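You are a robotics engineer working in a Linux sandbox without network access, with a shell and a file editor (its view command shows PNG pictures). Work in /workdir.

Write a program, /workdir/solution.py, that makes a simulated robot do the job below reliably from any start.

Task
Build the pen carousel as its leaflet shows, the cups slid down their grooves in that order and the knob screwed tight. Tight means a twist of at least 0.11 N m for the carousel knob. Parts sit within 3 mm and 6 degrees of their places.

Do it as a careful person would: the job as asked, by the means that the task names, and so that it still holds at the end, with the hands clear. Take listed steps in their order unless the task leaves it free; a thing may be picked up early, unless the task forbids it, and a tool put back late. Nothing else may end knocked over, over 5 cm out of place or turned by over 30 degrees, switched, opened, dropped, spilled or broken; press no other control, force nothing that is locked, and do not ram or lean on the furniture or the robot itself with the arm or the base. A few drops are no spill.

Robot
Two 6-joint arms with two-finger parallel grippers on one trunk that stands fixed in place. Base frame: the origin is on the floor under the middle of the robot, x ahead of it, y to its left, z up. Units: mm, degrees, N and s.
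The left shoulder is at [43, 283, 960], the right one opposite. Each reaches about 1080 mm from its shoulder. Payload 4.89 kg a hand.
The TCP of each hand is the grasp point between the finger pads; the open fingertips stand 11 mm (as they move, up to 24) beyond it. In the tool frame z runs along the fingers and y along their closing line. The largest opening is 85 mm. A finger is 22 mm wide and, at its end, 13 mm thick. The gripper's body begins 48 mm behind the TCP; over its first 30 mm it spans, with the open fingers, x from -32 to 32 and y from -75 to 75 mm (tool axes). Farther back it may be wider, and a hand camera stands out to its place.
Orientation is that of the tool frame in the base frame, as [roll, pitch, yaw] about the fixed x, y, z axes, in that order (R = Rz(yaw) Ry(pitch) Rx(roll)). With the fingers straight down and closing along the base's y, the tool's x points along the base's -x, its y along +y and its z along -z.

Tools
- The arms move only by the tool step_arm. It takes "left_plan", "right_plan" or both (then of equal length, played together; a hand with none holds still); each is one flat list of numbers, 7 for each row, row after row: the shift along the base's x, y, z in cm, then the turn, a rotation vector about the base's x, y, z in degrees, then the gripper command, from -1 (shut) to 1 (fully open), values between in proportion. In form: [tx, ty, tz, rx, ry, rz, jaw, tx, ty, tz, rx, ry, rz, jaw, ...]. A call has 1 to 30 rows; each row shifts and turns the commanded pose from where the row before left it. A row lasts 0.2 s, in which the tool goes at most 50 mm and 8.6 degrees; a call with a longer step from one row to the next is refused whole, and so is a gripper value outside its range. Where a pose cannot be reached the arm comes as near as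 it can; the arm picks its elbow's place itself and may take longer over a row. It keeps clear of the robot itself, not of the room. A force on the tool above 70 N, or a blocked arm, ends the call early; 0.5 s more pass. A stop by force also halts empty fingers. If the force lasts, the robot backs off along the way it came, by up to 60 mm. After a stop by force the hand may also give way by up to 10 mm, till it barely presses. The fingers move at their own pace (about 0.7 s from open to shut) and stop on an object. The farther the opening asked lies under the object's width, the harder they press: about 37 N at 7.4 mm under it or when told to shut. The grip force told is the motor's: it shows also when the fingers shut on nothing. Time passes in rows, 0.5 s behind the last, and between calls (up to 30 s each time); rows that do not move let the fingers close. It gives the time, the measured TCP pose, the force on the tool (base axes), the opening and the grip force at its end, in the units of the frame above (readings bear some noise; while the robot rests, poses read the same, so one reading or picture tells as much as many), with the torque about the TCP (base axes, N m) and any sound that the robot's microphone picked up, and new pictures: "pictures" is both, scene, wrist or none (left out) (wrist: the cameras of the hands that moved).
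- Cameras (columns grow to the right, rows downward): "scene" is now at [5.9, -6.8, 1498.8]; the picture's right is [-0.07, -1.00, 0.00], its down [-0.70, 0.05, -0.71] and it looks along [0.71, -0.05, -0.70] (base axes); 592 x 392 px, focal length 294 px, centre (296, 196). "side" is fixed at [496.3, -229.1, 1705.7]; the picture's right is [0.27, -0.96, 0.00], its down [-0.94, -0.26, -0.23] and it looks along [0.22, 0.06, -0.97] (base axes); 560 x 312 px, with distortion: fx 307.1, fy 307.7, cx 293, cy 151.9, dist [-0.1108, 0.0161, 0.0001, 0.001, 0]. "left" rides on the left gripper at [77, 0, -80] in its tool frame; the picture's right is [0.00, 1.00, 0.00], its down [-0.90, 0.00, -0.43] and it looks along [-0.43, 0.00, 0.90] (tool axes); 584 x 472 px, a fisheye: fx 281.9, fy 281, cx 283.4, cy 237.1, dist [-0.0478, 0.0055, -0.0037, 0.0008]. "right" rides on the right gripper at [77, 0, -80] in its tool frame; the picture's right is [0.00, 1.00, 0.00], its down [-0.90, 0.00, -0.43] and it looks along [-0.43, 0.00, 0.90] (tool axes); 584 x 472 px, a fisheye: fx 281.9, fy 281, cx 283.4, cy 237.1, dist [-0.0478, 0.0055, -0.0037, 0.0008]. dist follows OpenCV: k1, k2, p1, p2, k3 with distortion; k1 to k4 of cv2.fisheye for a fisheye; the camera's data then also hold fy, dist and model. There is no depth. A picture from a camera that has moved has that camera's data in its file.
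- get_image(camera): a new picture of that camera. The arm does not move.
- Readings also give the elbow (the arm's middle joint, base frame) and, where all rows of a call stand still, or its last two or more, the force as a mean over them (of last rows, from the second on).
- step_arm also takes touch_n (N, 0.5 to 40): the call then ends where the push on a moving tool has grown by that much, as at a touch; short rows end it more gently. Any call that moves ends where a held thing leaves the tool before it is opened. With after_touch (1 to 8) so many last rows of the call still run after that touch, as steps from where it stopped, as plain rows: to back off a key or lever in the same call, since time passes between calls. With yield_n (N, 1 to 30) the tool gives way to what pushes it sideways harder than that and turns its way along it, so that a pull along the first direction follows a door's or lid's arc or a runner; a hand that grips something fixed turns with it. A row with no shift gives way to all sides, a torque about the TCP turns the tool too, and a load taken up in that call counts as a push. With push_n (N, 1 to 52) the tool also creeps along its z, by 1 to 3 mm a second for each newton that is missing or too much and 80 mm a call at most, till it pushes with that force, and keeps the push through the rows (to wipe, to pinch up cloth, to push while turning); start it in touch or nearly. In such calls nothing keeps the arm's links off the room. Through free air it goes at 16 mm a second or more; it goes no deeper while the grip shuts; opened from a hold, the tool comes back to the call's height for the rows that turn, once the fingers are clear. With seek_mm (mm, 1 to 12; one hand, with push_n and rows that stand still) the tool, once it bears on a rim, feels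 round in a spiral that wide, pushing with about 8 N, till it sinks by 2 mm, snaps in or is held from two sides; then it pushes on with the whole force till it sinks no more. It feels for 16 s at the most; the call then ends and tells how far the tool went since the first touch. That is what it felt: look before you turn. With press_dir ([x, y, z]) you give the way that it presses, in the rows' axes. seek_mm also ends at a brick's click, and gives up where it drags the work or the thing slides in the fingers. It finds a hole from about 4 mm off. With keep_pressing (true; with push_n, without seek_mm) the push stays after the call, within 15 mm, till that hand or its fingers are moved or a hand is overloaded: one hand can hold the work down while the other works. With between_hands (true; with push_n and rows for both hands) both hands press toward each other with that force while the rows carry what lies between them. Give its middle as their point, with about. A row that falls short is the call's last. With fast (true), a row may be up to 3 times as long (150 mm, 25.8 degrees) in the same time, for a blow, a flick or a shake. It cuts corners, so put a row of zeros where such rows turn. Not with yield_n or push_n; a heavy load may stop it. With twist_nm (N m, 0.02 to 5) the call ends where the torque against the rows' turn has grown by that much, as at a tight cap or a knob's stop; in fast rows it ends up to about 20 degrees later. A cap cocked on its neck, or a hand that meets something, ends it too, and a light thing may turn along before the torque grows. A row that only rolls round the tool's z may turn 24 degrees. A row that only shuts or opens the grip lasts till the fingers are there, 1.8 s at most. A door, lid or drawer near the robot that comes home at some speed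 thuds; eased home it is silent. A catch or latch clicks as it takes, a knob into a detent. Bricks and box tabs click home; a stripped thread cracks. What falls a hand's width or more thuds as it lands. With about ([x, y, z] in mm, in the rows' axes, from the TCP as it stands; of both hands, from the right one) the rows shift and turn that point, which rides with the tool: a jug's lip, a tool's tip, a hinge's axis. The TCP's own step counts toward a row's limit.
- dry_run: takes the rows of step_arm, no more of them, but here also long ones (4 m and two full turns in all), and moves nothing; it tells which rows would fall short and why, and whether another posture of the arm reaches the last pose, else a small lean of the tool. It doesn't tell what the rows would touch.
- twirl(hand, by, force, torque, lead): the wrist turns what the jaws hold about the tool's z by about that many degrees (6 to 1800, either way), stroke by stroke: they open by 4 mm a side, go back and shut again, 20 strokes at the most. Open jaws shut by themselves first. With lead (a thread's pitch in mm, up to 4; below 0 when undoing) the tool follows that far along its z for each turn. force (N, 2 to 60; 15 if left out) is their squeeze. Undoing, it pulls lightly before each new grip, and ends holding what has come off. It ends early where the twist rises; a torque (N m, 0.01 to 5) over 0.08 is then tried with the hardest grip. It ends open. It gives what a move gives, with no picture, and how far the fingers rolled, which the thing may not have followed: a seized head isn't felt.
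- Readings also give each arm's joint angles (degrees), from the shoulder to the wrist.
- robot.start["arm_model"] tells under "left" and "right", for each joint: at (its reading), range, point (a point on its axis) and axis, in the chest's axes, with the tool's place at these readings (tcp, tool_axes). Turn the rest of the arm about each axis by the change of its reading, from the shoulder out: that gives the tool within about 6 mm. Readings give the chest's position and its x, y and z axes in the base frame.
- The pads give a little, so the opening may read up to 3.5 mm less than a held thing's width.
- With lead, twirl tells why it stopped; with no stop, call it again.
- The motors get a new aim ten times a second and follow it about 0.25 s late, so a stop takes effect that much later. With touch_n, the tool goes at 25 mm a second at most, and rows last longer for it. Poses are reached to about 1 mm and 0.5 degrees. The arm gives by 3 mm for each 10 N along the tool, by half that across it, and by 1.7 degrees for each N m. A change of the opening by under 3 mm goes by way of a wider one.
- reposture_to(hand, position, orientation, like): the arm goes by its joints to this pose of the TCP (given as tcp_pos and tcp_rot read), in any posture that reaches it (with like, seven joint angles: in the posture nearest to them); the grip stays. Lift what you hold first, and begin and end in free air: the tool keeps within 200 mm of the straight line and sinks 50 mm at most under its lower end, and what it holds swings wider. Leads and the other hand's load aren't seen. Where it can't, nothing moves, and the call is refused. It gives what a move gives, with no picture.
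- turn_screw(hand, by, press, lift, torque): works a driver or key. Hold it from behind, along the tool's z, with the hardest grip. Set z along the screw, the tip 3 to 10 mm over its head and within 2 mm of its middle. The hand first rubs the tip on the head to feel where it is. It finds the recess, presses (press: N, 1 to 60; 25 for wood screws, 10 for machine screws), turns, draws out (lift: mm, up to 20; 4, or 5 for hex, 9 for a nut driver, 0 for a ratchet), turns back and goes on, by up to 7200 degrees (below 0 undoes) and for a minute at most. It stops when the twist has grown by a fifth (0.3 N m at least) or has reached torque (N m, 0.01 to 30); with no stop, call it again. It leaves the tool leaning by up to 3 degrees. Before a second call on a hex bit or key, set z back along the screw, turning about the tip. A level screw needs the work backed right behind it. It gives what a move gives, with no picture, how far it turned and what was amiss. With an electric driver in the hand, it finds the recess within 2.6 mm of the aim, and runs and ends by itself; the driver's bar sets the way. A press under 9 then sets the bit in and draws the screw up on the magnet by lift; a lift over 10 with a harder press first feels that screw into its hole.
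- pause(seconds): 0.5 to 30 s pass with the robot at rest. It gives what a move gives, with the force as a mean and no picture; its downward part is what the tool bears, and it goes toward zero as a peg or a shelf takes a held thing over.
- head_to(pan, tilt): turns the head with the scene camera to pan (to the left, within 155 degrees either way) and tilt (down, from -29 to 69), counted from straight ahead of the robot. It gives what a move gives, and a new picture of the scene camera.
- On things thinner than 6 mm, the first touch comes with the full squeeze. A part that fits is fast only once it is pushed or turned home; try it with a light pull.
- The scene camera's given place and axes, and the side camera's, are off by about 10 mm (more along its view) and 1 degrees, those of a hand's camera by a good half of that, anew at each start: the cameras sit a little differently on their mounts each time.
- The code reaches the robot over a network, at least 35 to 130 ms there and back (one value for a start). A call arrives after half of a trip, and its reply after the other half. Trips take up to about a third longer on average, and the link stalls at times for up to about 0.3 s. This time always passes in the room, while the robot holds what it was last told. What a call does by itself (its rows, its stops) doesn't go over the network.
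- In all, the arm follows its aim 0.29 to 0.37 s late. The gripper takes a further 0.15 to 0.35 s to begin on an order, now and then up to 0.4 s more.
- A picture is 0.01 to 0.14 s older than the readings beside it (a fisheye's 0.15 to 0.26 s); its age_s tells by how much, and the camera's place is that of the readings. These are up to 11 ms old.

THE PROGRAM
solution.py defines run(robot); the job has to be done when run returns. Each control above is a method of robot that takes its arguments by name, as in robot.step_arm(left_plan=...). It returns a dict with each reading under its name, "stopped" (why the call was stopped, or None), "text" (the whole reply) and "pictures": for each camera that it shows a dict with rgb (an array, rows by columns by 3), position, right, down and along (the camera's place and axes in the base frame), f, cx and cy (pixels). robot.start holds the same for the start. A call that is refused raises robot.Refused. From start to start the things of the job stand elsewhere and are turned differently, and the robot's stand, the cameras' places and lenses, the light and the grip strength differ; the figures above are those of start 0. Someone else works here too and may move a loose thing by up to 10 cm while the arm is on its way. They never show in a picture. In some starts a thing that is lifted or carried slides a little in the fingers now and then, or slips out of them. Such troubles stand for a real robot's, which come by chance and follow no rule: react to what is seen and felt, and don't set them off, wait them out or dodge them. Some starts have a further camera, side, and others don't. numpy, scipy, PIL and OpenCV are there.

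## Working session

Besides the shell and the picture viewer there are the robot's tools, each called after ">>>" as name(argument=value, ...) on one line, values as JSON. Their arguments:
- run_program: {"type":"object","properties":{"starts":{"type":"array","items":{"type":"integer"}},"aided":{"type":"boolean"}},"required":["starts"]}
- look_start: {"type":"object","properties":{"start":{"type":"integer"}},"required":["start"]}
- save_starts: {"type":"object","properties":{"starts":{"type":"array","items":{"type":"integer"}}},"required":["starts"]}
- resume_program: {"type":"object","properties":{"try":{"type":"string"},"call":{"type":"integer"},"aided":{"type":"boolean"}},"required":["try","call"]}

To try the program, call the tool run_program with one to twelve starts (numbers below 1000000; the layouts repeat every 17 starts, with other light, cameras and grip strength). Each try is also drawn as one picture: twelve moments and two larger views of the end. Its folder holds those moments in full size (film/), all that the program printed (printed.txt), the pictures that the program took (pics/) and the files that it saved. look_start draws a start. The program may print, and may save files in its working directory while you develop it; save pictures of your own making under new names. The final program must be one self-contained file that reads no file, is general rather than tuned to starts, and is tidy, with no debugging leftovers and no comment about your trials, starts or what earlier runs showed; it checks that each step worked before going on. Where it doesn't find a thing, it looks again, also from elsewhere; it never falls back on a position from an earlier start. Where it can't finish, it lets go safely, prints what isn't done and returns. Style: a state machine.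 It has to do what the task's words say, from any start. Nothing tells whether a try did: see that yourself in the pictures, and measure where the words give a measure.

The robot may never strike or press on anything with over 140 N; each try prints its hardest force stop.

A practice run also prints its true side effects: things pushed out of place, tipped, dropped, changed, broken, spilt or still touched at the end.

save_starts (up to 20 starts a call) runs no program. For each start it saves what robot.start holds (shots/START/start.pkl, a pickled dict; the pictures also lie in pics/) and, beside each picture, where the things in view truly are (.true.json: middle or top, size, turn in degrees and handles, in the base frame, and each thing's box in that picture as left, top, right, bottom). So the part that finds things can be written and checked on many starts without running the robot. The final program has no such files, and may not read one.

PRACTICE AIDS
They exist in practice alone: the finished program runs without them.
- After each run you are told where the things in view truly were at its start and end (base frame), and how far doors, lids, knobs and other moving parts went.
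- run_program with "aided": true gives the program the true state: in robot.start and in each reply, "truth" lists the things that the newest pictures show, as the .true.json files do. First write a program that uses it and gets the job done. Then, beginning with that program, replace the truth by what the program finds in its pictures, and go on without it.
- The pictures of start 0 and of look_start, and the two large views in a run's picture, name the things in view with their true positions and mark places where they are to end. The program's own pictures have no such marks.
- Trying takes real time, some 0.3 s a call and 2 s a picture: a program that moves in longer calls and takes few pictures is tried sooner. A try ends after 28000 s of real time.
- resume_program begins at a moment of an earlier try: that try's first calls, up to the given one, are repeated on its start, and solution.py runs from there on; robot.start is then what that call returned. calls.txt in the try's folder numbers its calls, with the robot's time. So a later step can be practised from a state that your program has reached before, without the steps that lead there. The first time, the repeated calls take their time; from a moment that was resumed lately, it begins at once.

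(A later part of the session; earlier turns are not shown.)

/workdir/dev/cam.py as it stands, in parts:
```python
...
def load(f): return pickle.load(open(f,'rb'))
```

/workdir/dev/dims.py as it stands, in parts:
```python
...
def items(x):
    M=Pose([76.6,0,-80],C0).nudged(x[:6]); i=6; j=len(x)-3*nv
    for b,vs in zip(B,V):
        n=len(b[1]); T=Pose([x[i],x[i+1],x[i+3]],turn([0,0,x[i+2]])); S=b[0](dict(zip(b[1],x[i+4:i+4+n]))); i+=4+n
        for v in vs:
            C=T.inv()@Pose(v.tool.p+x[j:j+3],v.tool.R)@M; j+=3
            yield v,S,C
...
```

```bash
cd /workdir && cat src/f_plan.py; cat dev/rec.py dev/data.py dev/common.py
```

```text
# ------------------------------------------------------------------ planning

SPREAD = 17           # how much wider than the part the fingers open
LEAST_ROOM = 4
SAFE_HEIGHT = 205     # of the TCP over the table: the fingers clear the post


@dataclass
class Plan:
    cost: float
    arm: Arm
    part: Part
    grip: Pose          # the tool in the part's frame
    goal: Pose          # the part in the base frame
    mounts: bool        # on the carousel; else it is set down on the table


def lean(tool):
    """The fingers' angle from straight down."""
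    return 180 - tool.tilt


def grips(part):
    """The ways to take a part from above, as tool poses in the part's frame."""
    pose, tip = part.body.pose, fingertip(part.width)
    if not part.is_cup and pose.tilt > 30:
        first = direction(pose.R.T @ np.cross(pose.R[:, 2], UP))
    else:
        first = 0
    floor = part.body.skin[:, 2].min() + 1.5
    for angle in range(0, 360, 90 if part.is_cup else 15):
        closing = pose.R @ spin(first + angle)[:, 0]
        if abs(closing[2]) > 0.5:
            continue
        down = unit(closing[2] * closing - UP)
        for pitch in (0, 12, -12, 22, -22, 33, -33, 45, -45, 55, -55):
            R = np.stack([np.cross(closing, down), closing, down], 1) @ turn([0, -pitch, 0])
            tool = Pose(pose.world(part.grip * UP) - (tip - part.depth) * R[:, 2], R)
            lowest = tool.world(grid([-11, 11], [-part.width / 2 - 13, part.width / 2 + 13], [tip]))[:, 2].min()
            yield pose.inverse() @ tool.shifted(max(0, floor - lowest) * UP)


def hover(part, tool):
    """The tool's pose raised until the fingertips are well over the part."""
    return tool.shifted((part.body.skin[:, 2].max() + 45 - tool.p[2]) * UP)


def effort(arm, tool, raised):
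    """What it costs an arm to work at a pose and at the raised one; infinite if it cannot."""
    if lean(tool) > 58 or not (arm.reaches(tool) and arm.reaches(raised, spare=8)):
        return np.inf
    spare, roll, _, _ = arm.posture(raised)
    return lean(tool) * (1.2 if tool.R[2, 0] < 0 else 1) + 0.5 * max(0, 30 - spare) + 0.2 * max(0, abs(roll) - 120)


def crowding(room):
    return np.inf if room < LEAST_ROOM else 2 * max(0, 14 - room)


def best_plan(table, arms, part, goals, mounts):
    """The cheapest hand, grip and goal, out of goals given as (cost, pose); None if there is none."""
    opening, starts, best = part.width + SPREAD, [], None
    for arm, grip in itertools.product(arms, grips(part)):
        tool = part.body.pose @ grip
        if not (mounts and part.name == "knob" and lean(tool) > 3):
            sees_tongue = part.is_cup and grip.R[0, 0] < -0.5
            starts.append((effort(arm, tool, hover(part, tool)) + 10 * (not sees_tongue) + 3 * arm.parked, arm, grip))
    for cost, arm, grip in sorted(starts, key=lambda start: start[0]):
        if cost >= (best.cost if best else np.inf):
            break
        cost += crowding(table.room(arm, part.body.pose @ grip, opening))
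        ends = []
        for extra, goal in goals if np.isfinite(cost) else []:
            rise = table.height + part.entry + 20 - goal.p[2] if mounts else 50
            ends.append((cost + extra + effort(arm, goal @ grip, (goal @ grip).shifted(rise * UP)), goal))
        for total, goal in sorted(ends, key=lambda end: end[0])[:8]:
            if total >= (best.cost if best else np.inf):
                break
            lowest = goal.shifted((POST_TOP - FOOT_TOP - 40) * UP) if mounts and part.name == "ring" else goal
            total += crowding(table.room(arm, lowest @ grip, opening, but=[part]))
            if total < (best.cost if best else np.inf):
                best = Plan(total, arm, part, grip, goal, mounts)
    return best


def serves(arm, place, height, spare):
    """Whether the arm reaches that high over a place with its fingers straight down."""
    return arm.spare(tool_pose(place + height * UP, 0)) > spare


def mounting_plan(table, arms, part):
    first_cup = part.is_cup and not table.built[-1].is_cup
    angles = range(0, 360, 90 if first_cup else 360 if part.is_cup else 15)
    goals = [(0, table.base.body.pose @ Pose(R=spin(angle)) @ part.seat) for angle in angles]
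    return best_plan(table, arms, part, goals, True)


def setting_down_plan(table, arms, part):
    """Brings a part to a free place, upright if it can, where the hand that builds reaches it."""
    shape, centre = part.body.shape, table.base.body.pose.p
    radius = np.linalg.norm(shape.skin[:, :2], axis=1).max()
    builder = max(arms, key=lambda arm: arm.spare(tool_pose(centre + SAFE_HEIGHT * UP, 0)))
    others = np.vstack([body.skin for body in table.bodies(part)] + [centre + (PLATE_RADIUS + 8) * circle_points(40)])
    choices = []
    for place in table.places(min(radius, 45) - 12):
        gap = min(np.hypot(*(others - place)[:, :2].T).min(), np.hypot(*(centre - place)[:2]) - PLATE_RADIUS) - radius
        if gap > 8 and serves(builder, place, 160, 20):
            choices.append((max(0, 55 - gap) + 0.05 * np.linalg.norm(place - part.body.middle), place))
    places = []
    for cost, place in sorted(choices, key=lambda choice: choice[0]):
        if len(places) < 8 and all(np.linalg.norm(place - other) > 45 for _, other in places):
            places.append((cost, place))
    upside_down = part.body.pose.tilt > 135
    for R in ([turn([0, 90, 0]) @ spin(angle) for angle in range(0, 360, 90 if part.is_cup else 15)]
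              if upside_down else [np.eye(3)]):
        goals = [(cost + 0.1 * abs(angle) * part.is_cup, resting(shape, place, spin(angle) @ R, table.height))
                 for cost, place in places for angle in range(-180, 180, 20)]
        plan = best_plan(table, arms, part, goals, False)
        if plan:
            return plan
    return None


def building_site(table, arms):
    """The place nearest to the foot where one hand can do all the work, and the parts in its way."""
    centre = table.base.body.pose.p

    def blockers(place):
        return [part for part in table.loose if not part.lost and part is not table.loose[0]
                and np.hypot(*(part.body.skin - place)[:, :2].T).min() < PLATE_RADIUS + 5]

    def workable(place, spare):
        return any(serves(arm, place, SAFE_HEIGHT + 10, CUP_ORBIT + spare) for arm in arms)

    if workable(centre, 8):
        return centre, blockers(centre) if len(table.built) == 1 else []
    places = [place for place in table.places(FOOT_RADIUS - 15) if workable(place, 20)]
    if not places:
        raise Trouble("there is no place within reach to build on")
    site = min(places, key=lambda place: np.linalg.norm(place - centre) + 150 * len(blockers(place)))
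    return site, blockers(site)


def route(table, arm, goal, but=()):
    """Up, across and down again, no higher than is needed to keep clear of everything."""
    start, margin = arm.tool, 14 if arm.load else 25
    lowest = max(start.p[2], goal.p[2])
    if any(part.lost for part in table.parts):
        lowest = max(lowest, table.height + SAFE_HEIGHT)
    for height in lowest + np.arange(0, 260, 12):
        up, over = (arm.drawn_in(tool.shifted((height - tool.p[2]) * UP)) for tool in (start, goal))
        across = arm.line(up, over, 20, twist=12)
        if all(arm.spare(tool) > 2 and table.room(arm, tool, arm.width, arm.carried(tool), but) > margin
               for tool in across):
            return [up, over, goal]
    raise Trouble("there is no free way")




# ---- development harness (not part of the final program)
import pickle, time, io, traceback
np.set_printoptions(precision=2, suppress=True, linewidth=200)
class Recorder:
    def __init__(s, robot):
        s.robot, s.start, s.Refused = robot, robot.start, robot.Refused
        s.file = open('log.pkl', 'wb'); s.truth = {}; s.n = 0; s.dump('start', {}, robot.start)
    def dump(s, name, kw, reply):
        for t in reply.get('truth') or []: s.truth[t['name']] = dict(t, n=s.n)
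        r = dict(reply)
        if r.get('pictures'):
            r['pictures'] = {k: dict(p, rgb=cv2.imencode('.png', p['rgb'])[1].tobytes()) for k, p in r['pictures'].items()}
        pickle.dump((name, kw, r), s.file); s.file.flush()
    def __getattr__(s, name):
        def call(**kw):
            reply = getattr(s.robot, name)(**kw); s.n += 1; s.dump(name, kw, reply)
            if 'heard' in reply['text']: print('   #', s.n, [l for l in reply['text'].split('\n') if 'heard' in l])
            if 'out of reach' in reply['text']: print('   #', s.n, [l for l in reply['text'].split('\n') if 'out of reach' in l])
            return reply
        return call
import sys, pickle, numpy as np, cv2
from PIL import Image
np.set_printoptions(precision=2, suppress=True, linewidth=200)
def library(*names):
    import glob
    src=''.join(open(f).read() for f in sorted(glob.glob('/workdir/src/*.py')) if not names or f.split('/')[-1][0] in names)
    open('/workdir/dev/lib_.py','w').write(src)
def records(d):
    out=[]
    with open(f'/workdir/runs/{d}/log.pkl','rb') as f:
        while True:
            try: n,kw,r=pickle.load(f)
            except EOFError: break
            for p in (r.get('pictures') or {}).values(): p['rgb']=cv2.imdecode(np.frombuffer(p['rgb'],np.uint8),1)
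            out.append((n,kw,r))
    return out
def tile(ims,cols):
    h=max(i.shape[0] for i in ims); w=max(i.shape[1] for i in ims)
    out=np.zeros((h*((len(ims)+cols-1)//cols),w*cols,3),np.uint8)
    for k,i in enumerate(ims):
        if i.ndim==2: i=np.dstack([i]*3)
        out[(k//cols)*h:(k//cols)*h+i.shape[0],(k%cols)*w:(k%cols)*w+i.shape[1]]=i
    return out
def save(ims,cols,name='a'): Image.fromarray(tile(ims,cols)).save(f'/workdir/dev/{name}.png')
from data import *
library()
from lib_ import *
import lib_
NAMES={'foot':'carousel foot','ring':'bearing ring','turntable':'carousel turntable','knob':'carousel knob',**{c:c+' pen cup' for c in CUP_HEIGHTS}}
SH={'foot':foot_shape(),'ring':ring_shape(),'turntable':turntable_shape(),'knob':knob_shape(),**{c:cup_shape(c) for c in CUP_HEIGHTS}}
def true_pose(n,t):
    R=spin(t['yaw']); p=np.array([*t['centre'][:2],t['foot_top_z'][0]])
    return Pose(p+(R@[3,0,0] if n in CUP_HEIGHTS else 0),R)
def load_views(d):
    rec=records(d); rd=dict(rec[0][2]); arms={n:Arm(None,n,rd) for n in ('left','right')}; V=[]; T={}
    for n,kw,r in rec:
        for t in r.get('truth') or []: T[t['name']]=t
        rd.update(r)
        if n=='get_image' and kw['camera'] in arms:
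            a=arms[kw['camera']]; v=View(r['pictures'][a.name],a.tool,a.mount,a.width,730); v.hand=a.name; v.truth=dict(T); V.append(v)
    return V,{n:Body(SH[n],true_pose(n,T[k])) for n,k in NAMES.items() if k in T},arms
def draw(v,bodies,scale=2,crop=None):
    im=cv2.resize(v.picture['rgb'],None,fx=scale,fy=scale,interpolation=cv2.INTER_CUBIC); allp=[]
    for b in bodies:
        px=v.outline(b,[o for o in bodies if o is not b])[1]; allp.append(px)
        for q in px: cv2.circle(im,tuple(np.round(((q+.5)*scale-.5)*16).astype(int)),10,(255,0,255),-1,cv2.LINE_AA,4)
    if crop:
        c=np.clip(((v.pixels(bodies[0].middle))*scale).astype(int),crop,np.array(im.shape[1::-1])-crop); im=im[c[1]-crop:c[1]+crop,c[0]-crop:c[0]+crop]
    return im[::-1,::-1]
STARTS=[4,5,6,7,8,9,10,11,13,15]
```

```bash
cd /workdir && cat dev/collect.py; cat dev/t_det.py; cat runs/015_start4/printed.txt | head -30; ls runs/015_start4 runs/014_start0; ls; ls runs/014_start0/*.py 2>/dev/null
```

```text
def run(robot):
    robot=Recorder(robot); rd=dict(robot.start)
    arms={n:Arm(robot,n,rd) for n in ('left','right')}
    def truth(name):
        for n,t in robot.truth.items():
            if name in n: return t
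    def park(a): a.move(tool_pose([480,np.sign(a.shoulder[1])*520,1080],0))
    for n,o in (('left','right'),('right','left')):
        a=arms[n]; sg=np.sign(a.shoulder[1]); park(arms[o])
        c=np.array([780,90 if sg>0 else -200,740.])
        for d,h,p in ((480,0,0),(380,-80,5),(400,0,28),(380,80,5),(360,-sg*170,-5)):
            t=a.drawn_in(a.viewpoint(c,d,h,p)); print(n,t.p,a.posture(t)[:3]); a.move(t); a.look()
        for name in (('turnt','knob','bearing','foot') if sg>0 else ('red pen','yellow pen','teal pen','blue pen','foot')):
            T=truth(name)
            if T is None: continue
            c=np.array(T['centre']); top=T['foot_top_z'][1]
            az=direction(c-a.shoulder)
            for d,h,p in ((330,az+40,0),(300,az-60,5)):
                t=a.viewpoint(c,d,h,p); t.p[2]=max(t.p[2],925); t=a.drawn_in(t); a.move(t); a.look()
        a.move(tool_pose([650,sg*200,1050],0))
from common import *
import time
SHIFTS=grid(np.arange(-14,15,2.),np.arange(-14,15,2.),[0])
def yaws(n): return range(0,90,10) if n in CUP_HEIGHTS or n=='turntable' else [0]
def locate(n,V,places,table,others=()):
    out=[]
    for p in places:
        b=Body(SH[n],search(SH[n],[Pose([*p[:2],table],spin(a)) for a in yaws(n)],SHIFTS,V,others)[0][1])
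        fit([b],V,{b:Prior(b.pose,(20,20,.4,.1,.1,20))},(3,2,1.5),others=others)
        out.append((support(b,V,others),b,p))
        if out[-1][0][0]>.7 and out[-1][0][1]>.5: break
    return sorted(out,key=lambda o:-o[0][0]*o[0][1])
def calibrate(B,V,nominal,poses,reaches,table):
    pr={b:Prior(b.pose,(20,20,10,.1,.1,20)) for b in B}
    pr.update({v:Prior(poses[v],(.3,.3,.3,.03,.03,.03)) for v in V}); pr.update({m:Prior(p,(6,6,9,.8,.8,.8)) for m,p in nominal.items()})
    fit(B,V,pr,reaches); return np.median([b.pose.p[2] for b in B])
def err(b,t,n):
    y=direction(b.pose.R[:,0])-direction(t.pose.R[:,0])
    return np.r_[b.pose.p-t.pose.p,(y+45)%90-45 if len(yaws(n))>1 else 0]
def main():
  for s in map(int,sys.argv[1:]):
    ALL,T,arms=load_views(f'015_start{s}'); V=ALL[:5]+ALL[13:18]; t0=time.time()
    nominal={a.mount:a.mount.pose for a in arms.values()}; poses={v:v.pose for v in V}
    P={n:blobs(SH[n],V,730,3) for n in NAMES}; t1=time.time()
    B={}
    for n in ('foot','turntable',*CUP_HEIGHTS):
        sc,p=search(SH[n],[Pose(p,spin(a)) for p in P[n][:2] for a in yaws(n)],SHIFTS*1.4,V,each_alone=True)[0]; B[n]=Body(SH[n],p)
    print(s,'first',np.array([np.abs(err(B[n],T[n],n)).max() for n in B]))
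    table=calibrate(list(B.values()),V,nominal,poses,(16,10,6,4,3,2),730); t2=time.time()
    m1=[m.pose for m in nominal]; E=[];S=[]
    for n in NAMES:
        c=locate(n,V,P[n],table,[b for k,b in B.items() if k!=n]); B[n]=c[0][1]; E.append(err(B[n],T[n],n)); S.append(c[0][0])
    t3=time.time(); table=calibrate(list(B.values()),V,nominal,poses,(4,3,2,1.5,1.5),table)
    print('  maxerr',np.abs(E).max(0),'support',np.array(S)[:,0],'table',round(table,2),'mount change',np.abs([m.pose.step_from(p) for m,p in zip(nominal,m1)]).max(0),'times',np.diff([t0,t1,t2,t3,time.time()]).round())
    pickle.dump({n:a.mount.pose for n,a in arms.items()},open(f'mount{s}.pkl','wb'))
if __name__=='__main__': main()
left [ 600.15   89.69 1066.49] (np.float64(191.89831300514504), np.float64(19.217805093263898), np.float64(-19.217805093263898))
left [754.19 234.73 970.03] (np.float64(169.817520084408), np.float64(-77.44189831340302), np.float64(-2.511821834212407))
left [537.42  89.71 904.21] (np.float64(417.5709727180519), np.float64(23.664540217763513), np.float64(-26.39647903689933))
left [754.75 -54.83 970.03] (np.float64(34.81114310903445), np.float64(106.63177084641245), np.float64(-26.571959110665286))
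left [874.15 106.89 974.29] (np.float64(32.80458143869089), np.float64(-157.34319037006318), np.float64(-12.734566791429186))
right [ 599.99 -199.85 1064.91] (np.float64(234.65725533786588), np.float64(-8.905674183886715), np.float64(8.905674183886715))
right [754.66 -55.16 968.44] (np.float64(92.11562099385685), np.float64(-99.45543881381904), np.float64(19.42010411847135))
right [ 538.01 -199.81  902.74] (np.float64(482.7373888841695), np.float64(-11.352842876217546), np.float64(12.810997469120064))
right [ 754.27 -344.77  968.44] (np.float64(185.98602135944213), np.float64(86.62110355272023), np.float64(-6.633931652856502))
right [ 874.47 -216.87  972.73] (np.float64(66.09754917965051), np.float64(164.84741303182568), np.float64(5.207791676440689))
runs/014_start0:
calls.txt
end.pkl
film
film.png
pics
printed.txt
red_above.pkl
solution.py

runs/015_start4:
calls.txt
film
film.png
log.pkl
pics
printed.txt
solution.py
dev
pics
runs
shots
solution.py
src
start0
runs/014_start0/solution.py
```

View /workdir/start0/pics/000_scene.png

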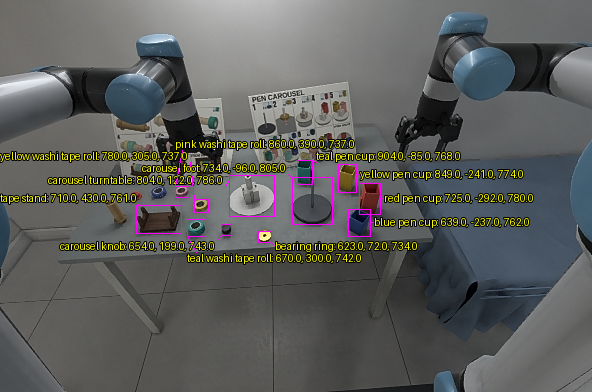

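```bash
cd /workdir && cat runs/014_start0/solution.py | tail -150; cat runs/014_start0/printed.txt | cut -c1-220 | tail -70
```

```text
import numpy as np, cv2, pickle
from scipy.spatial.transform import Rotation as Rot
def rpy(r): return Rot.from_euler('xyz', r, degrees=True).as_matrix()
def rv(v): return Rot.from_rotvec(v, degrees=True).as_matrix()
DOWN = rpy([180,0,180])
def down(yaw=0): return rv([0,0,yaw]) @ DOWN
class Dev:
    def __init__(s, robot):
        s.r=robot; s.last=robot.start; s.jaw={'left':1.,'right':1.}; s.n=0
    def pose(s,h): return np.array(s.last[h+'_tcp_pos'],float), rpy(s.last[h+'_tcp_rot'])
    def call(s,name,**kw):
        o=getattr(s.r,name)(**kw)
        if 'left_tcp_pos' in o: s.last=o
        return o
    def move(s,h,p=None,R=None,jaw=None,step=45,rstep=8,hold=0,**kw):
        p0,R0=s.pose(h)
        p=p0 if p is None else np.array(p,float); R=R0 if R is None else R
        if jaw is not None: s.jaw[h]=jaw
        d=p-p0; w=Rot.from_matrix(R@R0.T).as_rotvec(degrees=True)
        n=max(1,int(np.ceil(max(np.linalg.norm(d)/step,np.linalg.norm(w)/rstep))))
        rows=[[*(d/n/10),*(w/n),s.jaw[h]]]*n+[[0]*6+[s.jaw[h]]]*hold
        while rows:
            o=s.call('step_arm',**{h+'_plan':[float(x) for r in rows[:30] for x in r]},**kw); rows=rows[30:]
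            if o['stopped']: break
        p1,R1=s.pose(h)
        print(h,'t',o['time'],'->',p.round(1),'err',(p1-p).round(1),Rot.from_matrix(R1@R.T).as_rotvec(degrees=True).round(1),'F',o[h+'_wrist_force'],'M',o[h+'_moment'],'w',o[h+'_gripper_width'],o[h+'_grip_force'],o['stopped'] or '')
        return o
    def pic(s,cam,name=None):
        o=s.r.get_image(camera=cam); P=o['pictures'][cam]
        name=name or f'v{s.n:02d}'; s.n+=1
        pickle.dump(dict(pic=P,last={k:v for k,v in s.last.items() if k!='pictures'},truth=o.get('truth')),open(name+'.pkl','wb'))
        return P
CAM=np.array([77.,0,-80])
def cam_pose(campos,look,yaw=0):
    """tool pose with camera at campos, pitched so that it looks `look` degrees up from straight down"""
    R=rv([0,0,yaw])@rv([0,-(look-25.46),0])@DOWN
    return np.array(campos)-R@CAM,R
np.set_printoptions(precision=2,suppress=True,linewidth=200)
def J(w): return w/42.5-1
def tip(w): return 11+np.sqrt(57.15**2-(37.4-(85-w)/2)**2)-43.2
def truth(d,cam,name):
    o=d.r.get_image(camera=cam)
    t=[t for t in o['truth'] if name in t['name']]
    print('   truth',[(k['name'],k['centre'],k['yaw'],k['tilt']) for k in t])
    return t[0] if t else None
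def fine(d,h,p,R):
    for i in range(4):
        if i and np.linalg.norm((d.pose(h)[0]-p)[:2])<.55: break
        d.move(h,p,R)
def extra(o):
    print('     |',' | '.join(l for l in o['text'].split('\n') if not l.startswith(('left_','right_','chest','head','time','left joints','right joints'))))
def push(d,h,dz,step=2,**kw):
    n=int(np.ceil(abs(dz)/step)); o=d.call('step_arm',**{h+'_plan':[0,0,dz/n/10,0,0,0,d.jaw[h]]*n},**kw)
    print('push',dz,kw,'t',o['time'],o[h+'_tcp_pos'],o[h+'_tcp_rot'],'F',o[h+'_wrist_force'],'M',o[h+'_moment'],'w',o[h+'_gripper_width']); extra(o); return o
def T(d,h,name,show=True):
    for cam in (h,'scene','side'):
        t=[t for t in d.r.get_image(camera=cam)['truth'] if name in t['name']]
        if t:
            if show: print('   truth',name,t[0]['centre'],t[0]['yaw'],t[0]['tilt'],t[0].get('foot_top_z'))
            return t[0]
def grab(d,h,name,dz,w,yaw=lambda t:0,shift=0):
    for _ in range(4):
        t=T(d,h,name); c=np.array(t['centre']); R=down(yaw(t)); c=c+shift*np.array([np.cos(np.radians(t['yaw'])),np.sin(np.radians(t['yaw'])),0])
        d.move(h,[*d.pose(h)[0][:2],950]); d.move(h,[c[0],c[1],950],R,jaw=J(w)); d.move(h,c+[0,0,dz+45],hold=5)
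        if np.linalg.norm(np.array(T(d,h,name,False)['centre'])-t['centre'])<2: break
    fine(d,h,c+[0,0,dz],R); d.move(h,jaw=-1); return c
def cupin(d,h,name,H,k,err=(0,0),tn=4):
    t=T(d,h,'turntable'); F=np.array(t['centre']); top=t['foot_top_z'][0]+60
    a=t['yaw']+90*k
    def yaw(t):
        return (t['yaw']+90)%180-90
    c=grab(d,h,name,H/2-6,66,yaw,3); t=T(d,h,name); R0=d.pose(h)[1]
    d.move(h,c+[0,0,H/2+120],step=25)
    dy=(a-t['yaw']+180)%360-180; R=rv([0,0,dy])@R0
    u=np.array([np.cos(np.radians(a)),np.sin(np.radians(a)),0]); v=np.cross([0,0,1],u)
    g=F+50.8*u+err[0]*u+err[1]*v; g[2]=top+H-6+15
    d.move(h,g+[0,0,20],R,step=25)
    t=T(d,h,name); off=np.array(t['centre'])+3*u-d.pose(h)[0]; print('off',off,'goal',g,'yaw',a); off[2]=0
    fine(d,h,g-off-[0,0,9],R); d.pic(h,name[:3]+'_above')
    return u,v
import io, contextlib
def quiet(f,*a,**k):
    with contextlib.redirect_stdout(io.StringIO()): return f(*a,**k)
def base_built(d):
    h='left'
    d.move('right',[500,-450,1050])
    c=grab(d,h,'ring',tip(41)-3,60)
    d.move(h,[c[0],c[1],925],step=25)
    F=np.array(T(d,h,'foot')['centre']); F[2]=881
    d.move(h,[F[0],F[1],925],step=25)
    t=T(d,h,'ring'); off=np.array(t['centre'])-d.pose(h)[0]
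    fine(d,h,F-off+[0,0,4.5+8],down(0))
    push(d,h,-25,touch_n=8); push(d,h,842-d.pose(h)[0][2],touch_n=8)
    extra(d.move(h,jaw=J(60),hold=3))
    c=grab(d,h,'turntable',42,50)
    d.move(h,[c[0],c[1],990],hold=2,step=25)
    d.move(h,[F[0],F[1],990],step=25)
    t=T(d,h,'turntable'); off=np.array(t['centre'])-d.pose(h)[0]
    fine(d,h,F-off+[0,0,56+8],down(0))
    push(d,h,-130,step=5,touch_n=14)
    d.move(h,jaw=J(50),hold=2); d.move(h,[F[0],F[1],980]); d.move(h,[600,300,1000])
def run(robot):
    d=Dev(robot); quiet(base_built,d); h='right'
    quiet(cupin,d,h,'red pen',100,0)
    p,R0=d.pose(h)
    c=T(d,h,'red pen'); t=T(d,h,'turntable'); F=np.array([*t['centre'][:2],0.]); y0=c['yaw']; z0=p[2]+(817-c['foot_top_z'][0])
    for e in [(1.7,k) for k in (0,1,-1,2,-2,3,-3)]+[(3,0),(4,0),(3,1.5),(3,-1.5),(1.7,0)]:
        a=np.radians(t['yaw']); u=np.array([np.cos(a),np.sin(a),0]); v=np.cross([0,0,1],u)
        g=F+51*u+[0,0,z0]; R=rv([0,0,t['yaw']-y0])@R0
        quiet(fine,d,h,g+e[0]*u+e[1]*v,R); q=d.pose(h)[0]
        o=quiet(push,d,h,-9,step=.5,touch_n=2.5); t=T(d,h,'turntable',0); c=T(d,h,'red pen',0); q1=d.pose(h)[0]
        print(np.array([(q-g)@u,(q-g)@v]).round(1),np.array([(q1-g)@u,(q1-g)@v]).round(1),c['foot_top_z'][0],bool(o['stopped']),(np.array([u,v,[0,0,1]])@o[h+'_wrist_force']).round(1),t['yaw'],c['yaw'],c['tilt'])
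        quiet(push,d,h,z0+1-q1[2],step=5)
        t=T(d,h,'turntable',0)
    quiet(push,d,h,-10,step=1,touch_n=4); push(d,h,-60,touch_n=8); push(d,h,-8,step=.5,touch_n=15); T(d,h,'red pen'); push(d,h,6,step=.5,touch_n=6); T(d,h,'red pen'); quiet(push,d,h,-10,step=1,touch_n=6)
    quiet(d.move,h,jaw=J(62),hold=2); quiet(d.move,h,d.pose(h)[0]+[0,0,100]); quiet(d.move,h,[600,-350,1000])
    h='left'
    c=quiet(grab,d,h,'knob',tip(31)-2,50)
    quiet(d.move,h,[c[0],c[1],940],step=25); F=np.array(T(d,h,'foot')['centre']); F[2]=881
    quiet(d.move,h,[F[0],F[1],940],step=25)
    t=T(d,h,'knob'); off=np.array(t['centre'])-d.pose(h)[0]
    quiet(fine,d,h,F-off+[0,0,12.5+4],down(0))
    push(d,h,-15,step=.5,touch_n=3); T(d,h,'knob')
    for i in range(4):
        o=d.call('twirl',hand=h,by=1080,force=15,torque=.2,lead=1.25); print(o['time'],o[h+'_tcp_pos'],o[h+'_tcp_rot'],o[h+'_gripper_width'],o[h+'_moment']); extra(o); T(d,h,'knob'); T(d,h,'foot'); T(d,h,'turntable')
        if o['stopped']: break
    d.jaw[h]=J(50); quiet(d.move,h,d.pose(h)[0]+[0,0,60]); d.pic(h,'end')
   truth red pen [750.0, -141.0, 871.0] -70.0 0 [821.0, 921.0]
   truth turntable [734.0, -96.0, 811.0] -70.0 0 [755.0, 867.0]
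[ 1.6 -0.3] [ 2.  -0.8] 809.0 False [ 0.3 -0.5  0. ] -71.0 -70.0 0
[1.3 1.4] [1.1 0.6] 809.0 False [-0.5 -0.  -1.1] -70.0 -71.0 0
[ 1.5 -1.2] [ 0.9 -0.6] 815.0 True [-0.6  0.3  0.7] -70.0 -70.0 0
[1.8 2.5] [1.3 1.4] 808.0 False [ 0.5 -1.5  0.6] -69.0 -70.0 0
[ 2.1 -1.6] [ 1.6 -1.6] 808.0 False [-0.7  0.9  0.3] -70.0 -68.0 0
[1.8 2.8] [1.1 1.9] 809.0 False [ 0.1 -0.4 -0.5] -70.0 -70.0 0
[ 2.4 -2.8] [ 1.6 -2.2] 814.0 True [-0.3  0.9  0.4] -70.0 -70.0 0
[2.6 0.2] [2.7 0.7] 808.0 False [-0.5 -0.1 -0.2] -70.0 -70.0 0
[3.8 0.5] [4.5 0.9] 802.0 False [-1.2  0.1 -0.7] -69.0 -69.0 2
[2.6 1.3] [2.6 1. ] 802.0 False [ 1.3  0.1 -0.5] -68.0 -68.0 2
[ 3.1 -1.9] [ 3.3 -1. ] 806.0 True [ 2.1  1.6 -1.7] -68.0 -68.0 2
[1.7 0.1] [ 1.7 -0.1] 811.0 True [ 2.8 -0.7 -1.8] -69.0 -69.0 2
push -60 {'touch_n': 8} t 169.9 [753.8, -144.0, 859.1] [179.9, 0.1, -68.4] F [-1.4, -1.6, 1.0] M [-0.2, -0.04, 0.09] w 50.4
     | stopped in row 26 (right hand): the force on the tool changed by as much as was asked; the commanded pose now lies on the row's line, as far along as the tool got
push -8 {'touch_n': 15} t 173.8 [753.9, -143.2, 858.7] [179.8, -0.1, -68.2] F [-1.3, -2.9, 13.1] M [-0.39, -0.06, 0.13] w 50.4
     | 
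   truth red pen [753.0, -140.0, 810.0] -68.0 1 [759.0, 860.0]
push 6 {'touch_n': 6} t 177.0 [753.8, -143.2, 858.8] [179.9, 0.0, -68.3] F [1.0, -3.6, 3.9] M [-0.36, -0.22, 0.06] w 50.4
     | 
   truth red pen [752.0, -140.0, 810.0] -68.0 1 [759.0, 860.0]
   truth foot [734.0, -96.0, 805.0] -98.0 0 [730.0, 881.0]
   truth knob [732.0, -99.0, 917.0] 172.0 0 [904.0, 929.0]
push -15 {'touch_n': 3} t 204.2 [735.0, -95.3, 915.4] [179.7, -0.3, -179.8] F [-0.7, -0.5, 0.3] M [-0.03, -0.02, -0.01] w 31.6
     | stopped in row 15 (left hand): the force on the tool changed by as much as was asked; the commanded pose now lies on the row's line, as far along as the tool got
   truth knob [735.0, -95.0, 892.0] 172.0 1 [879.0, 905.0]
272.1 [732.9, -95.6, 913.3] [-179.9, 0.1, -0.7] 46.9 [0.01, 0.03, -0.03]
     | fingers rolled: 1080.0 | strokes: 7
   truth knob [734.0, -96.0, 885.0] 173.0 0 [872.0, 898.0]
   truth foot [734.0, -96.0, 805.0] -98.0 0 [730.0, 881.0]
   truth turntable [734.0, -95.0, 811.0] -68.0 0 [755.0, 867.0]
337.4 [734.1, -96.0, 910.8] [-179.2, 0.3, -0.8] 45.7 [0.03, -0.01, 0.01]
     | fingers rolled: 900.0 | strokes: 6
   truth knob [734.0, -96.0, 882.0] -6.0 0 [869.0, 895.0]
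   truth foot [734.0, -96.0, 805.0] -98.0 0 [730.0, 881.0]
   truth turntable [734.0, -95.0, 811.0] -68.0 0 [755.0, 867.0]
376.3 [734.0, -95.9, 909.6] [179.9, -0.9, 55.0] 46.7 [-0.01, -0.01, 0.01]
     | fingers rolled: 306.0 | strokes: 4 | stopped: the twist at the wrist rose to the torque asked for
   truth knob [734.0, -96.0, 881.0] -6.0 0 [868.0, 893.0]
   truth foot [734.0, -96.0, 805.0] -98.0 0 [730.0, 881.0]
   truth turntable [734.0, -96.0, 811.0] -68.0 0 [755.0, 867.0]
```

```bash
cd /workdir && cat shots/0/*/000_scene.true.json 2>/dev/null | head -60 || ls shots/0; ls shots/0 shots/0/pics; python3 -c "
import pickle
s=pickle.load(open('shots/0/start.pkl','rb'))
print(s.keys()); print(s['text']); print({k:v for k,v in s['pictures']['left'].items() if k!='rgb'})"
```

```text
{"time_s": 0.0, "things": [{"name": "carousel foot", "centre": [734.0, -96.0, 805.0], "size": [138.0, 138.0, 151.0], "yaw": -98.0, "tilt": 0, "foot_top_z": [730.0, 881.0], "box": [292, 177, 332, 224]}, {"name": "bearing ring", "centre": [623.0, 72.0, 734.0], "size": [41.0, 41.0, 9.0], "yaw": -10.0, "tilt": 0, "foot_top_z": [730.0, 739.0], "box": [258, 231, 271, 242]}, {"name": "carousel turntable", "centre": [804.0, 122.0, 786.0], "size": [165.0, 165.0, 112.0], "yaw": -73.0, "tilt": 0, "foot_top_z": [730.0, 842.0], "box": [229, 175, 274, 216]}, {"name": "red pen cup", "centre": [725.0, -292.0, 780.0], "size": [56.0, 50.0, 100.0], "yaw": -96.0, "tilt": 0, "foot_top_z": [730.0, 830.0], "box": [359, 183, 380, 214]}, {"name": "yellow pen cup", "centre": [849.0, -241.0, 774.0], "size": [56.0, 50.0, 88.0], "yaw": 151.0, "tilt": 0, "foot_top_z": [730.0, 818.0], "box": [338, 164, 356, 192]}, {"name": "teal pen cup", "centre": [904.0, -85.0, 768.0], "size": [56.0, 50.0, 76.0], "yaw": 76.0, "tilt": 0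, "foot_top_z": [730.0, 806.0], "box": [297, 160, 312, 184]}, {"name": "blue pen cup", "centre": [639.0, -237.0, 762.0], "size": [56.0, 50.0, 64.0], "yaw": -132.0, "tilt": 0, "foot_top_z": [730.0, 794.0], "box": [348, 209, 370, 236]}, {"name": "carousel knob", "centre": [654.0, 199.0, 743.0], "size": [31.0, 31.0, 26.0], "yaw": 172.0, "tilt": 0, "foot_top_z": [730.0, 755.0], "box": [221, 224, 231, 235]}, {"name": "teal washi tape roll", "centre": [670.0, 300.0, 742.0], "size": [51.0, 51.0, 25.0], "yaw": -90.0, "tilt": 0, "foot_top_z": [730.0, 755.0], "box": [187, 219, 205, 236]}, {"name": "yellow washi tape roll", "centre": [780.0, 305.0, 737.0], "size": [47.0, 47.0, 15.0], "yaw": -90.0, "tilt": 0, "foot_top_z": [730.0, 745.0], "box": [194, 199, 208, 212]}, {"name": "tape stand", "centre": [710.0, 430.0, 761.0], "size": [116.0, 80.0, 62.0], "yaw": -90.0, "tilt": 0, "foot_top_z": [730.0, 792.0], "box": [136, 205, 181, 233]}, {"name": "pink washi tape roll", "centre": [860.0, 390.0, 737.0], "size": [45.0, 45.0, 15.0], "yaw": -90.0, "tilt": 0, "foot_top_z": [730.0, 745.0], "box": [175, 186, 189, 197]}]}shots/0:
pics
start.pkl

shots/0/pics:
000_left.json
000_left.png
000_left.true.json
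000_right.json
000_right.png
000_right.true.json
000_scene.json
000_scene.png
000_scene.true.json
000_side.json
000_side.png
000_side.true.json
dict_keys(['stopped', 'text', 'time', 'left_tcp_pos', 'left_tcp_rot', 'left_wrist_force', 'left_moment', 'left_gripper_width', 'left_grip_force', 'left_joint angles', 'left_elbow', 'right_tcp_pos', 'right_tcp_rot', 'right_wrist_force', 'right_moment', 'right_gripper_width', 'right_grip_force', 'right_joint angles', 'right_elbow', 'chest position', 'chest axes', 'head pan, tilt', 'pictures', 'arm_model'])
time: 0.0
left_tcp_pos: [614.8, 217.6, 1039.0]
left_tcp_rot: [180.0, 0.0, 179.9]
left_wrist_force: [-0.4, 0.2, 0.6]
left_moment: [0.01, 0.0, 0.0]
left_gripper_width: 85.1
left_grip_force: 0.0
left_joint angles: [6.9, 12.8, 0.0, 91.0, 103.8, 90.0, 6.9]
left_elbow: [153.3, 400.1, 1374.9]
right_tcp_pos: [605.6, -352.3, 1061.6]
right_tcp_rot: [180.0, 0.0, 179.9]
right_wrist_force: [-0.3, 0.0, 0.2]
right_moment: [0.0, -0.01, -0.02]
right_gripper_width: 85.2
right_grip_force: 0.0
right_joint angles: [-7.0, 6.7, 0.0, 94.9, 101.6, 90.0, -7.0]
right_elbow: [110.5, -420.9, 1382.4]
chest position: [0.0, 0.0, 959.9]
chest axes: [[1.0, -0.0004, 0.0], [0.0004, 1.0, 0.0], [0.0, 0.0, 1.0]]
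head pan, tilt: [-4.3, 44.8]
{'position': array([ 538.2,  217.6, 1118.4]), 'right': array([3.e-03, 1.e+00, 2.e-04]), 'down': array([ 0.9028, -0.0029,  0.43  ]), 'along': array([ 0.43  , -0.001 , -0.9028]), 'f': 281.9, 'cx': 283.4, 'cy': 237.1, 'fy': 281.0, 'dist': array([-0.0478,  0.0055, -0.0037,  0.0008]), 'model': 'fisheye', 'age_s': 0.181}
```

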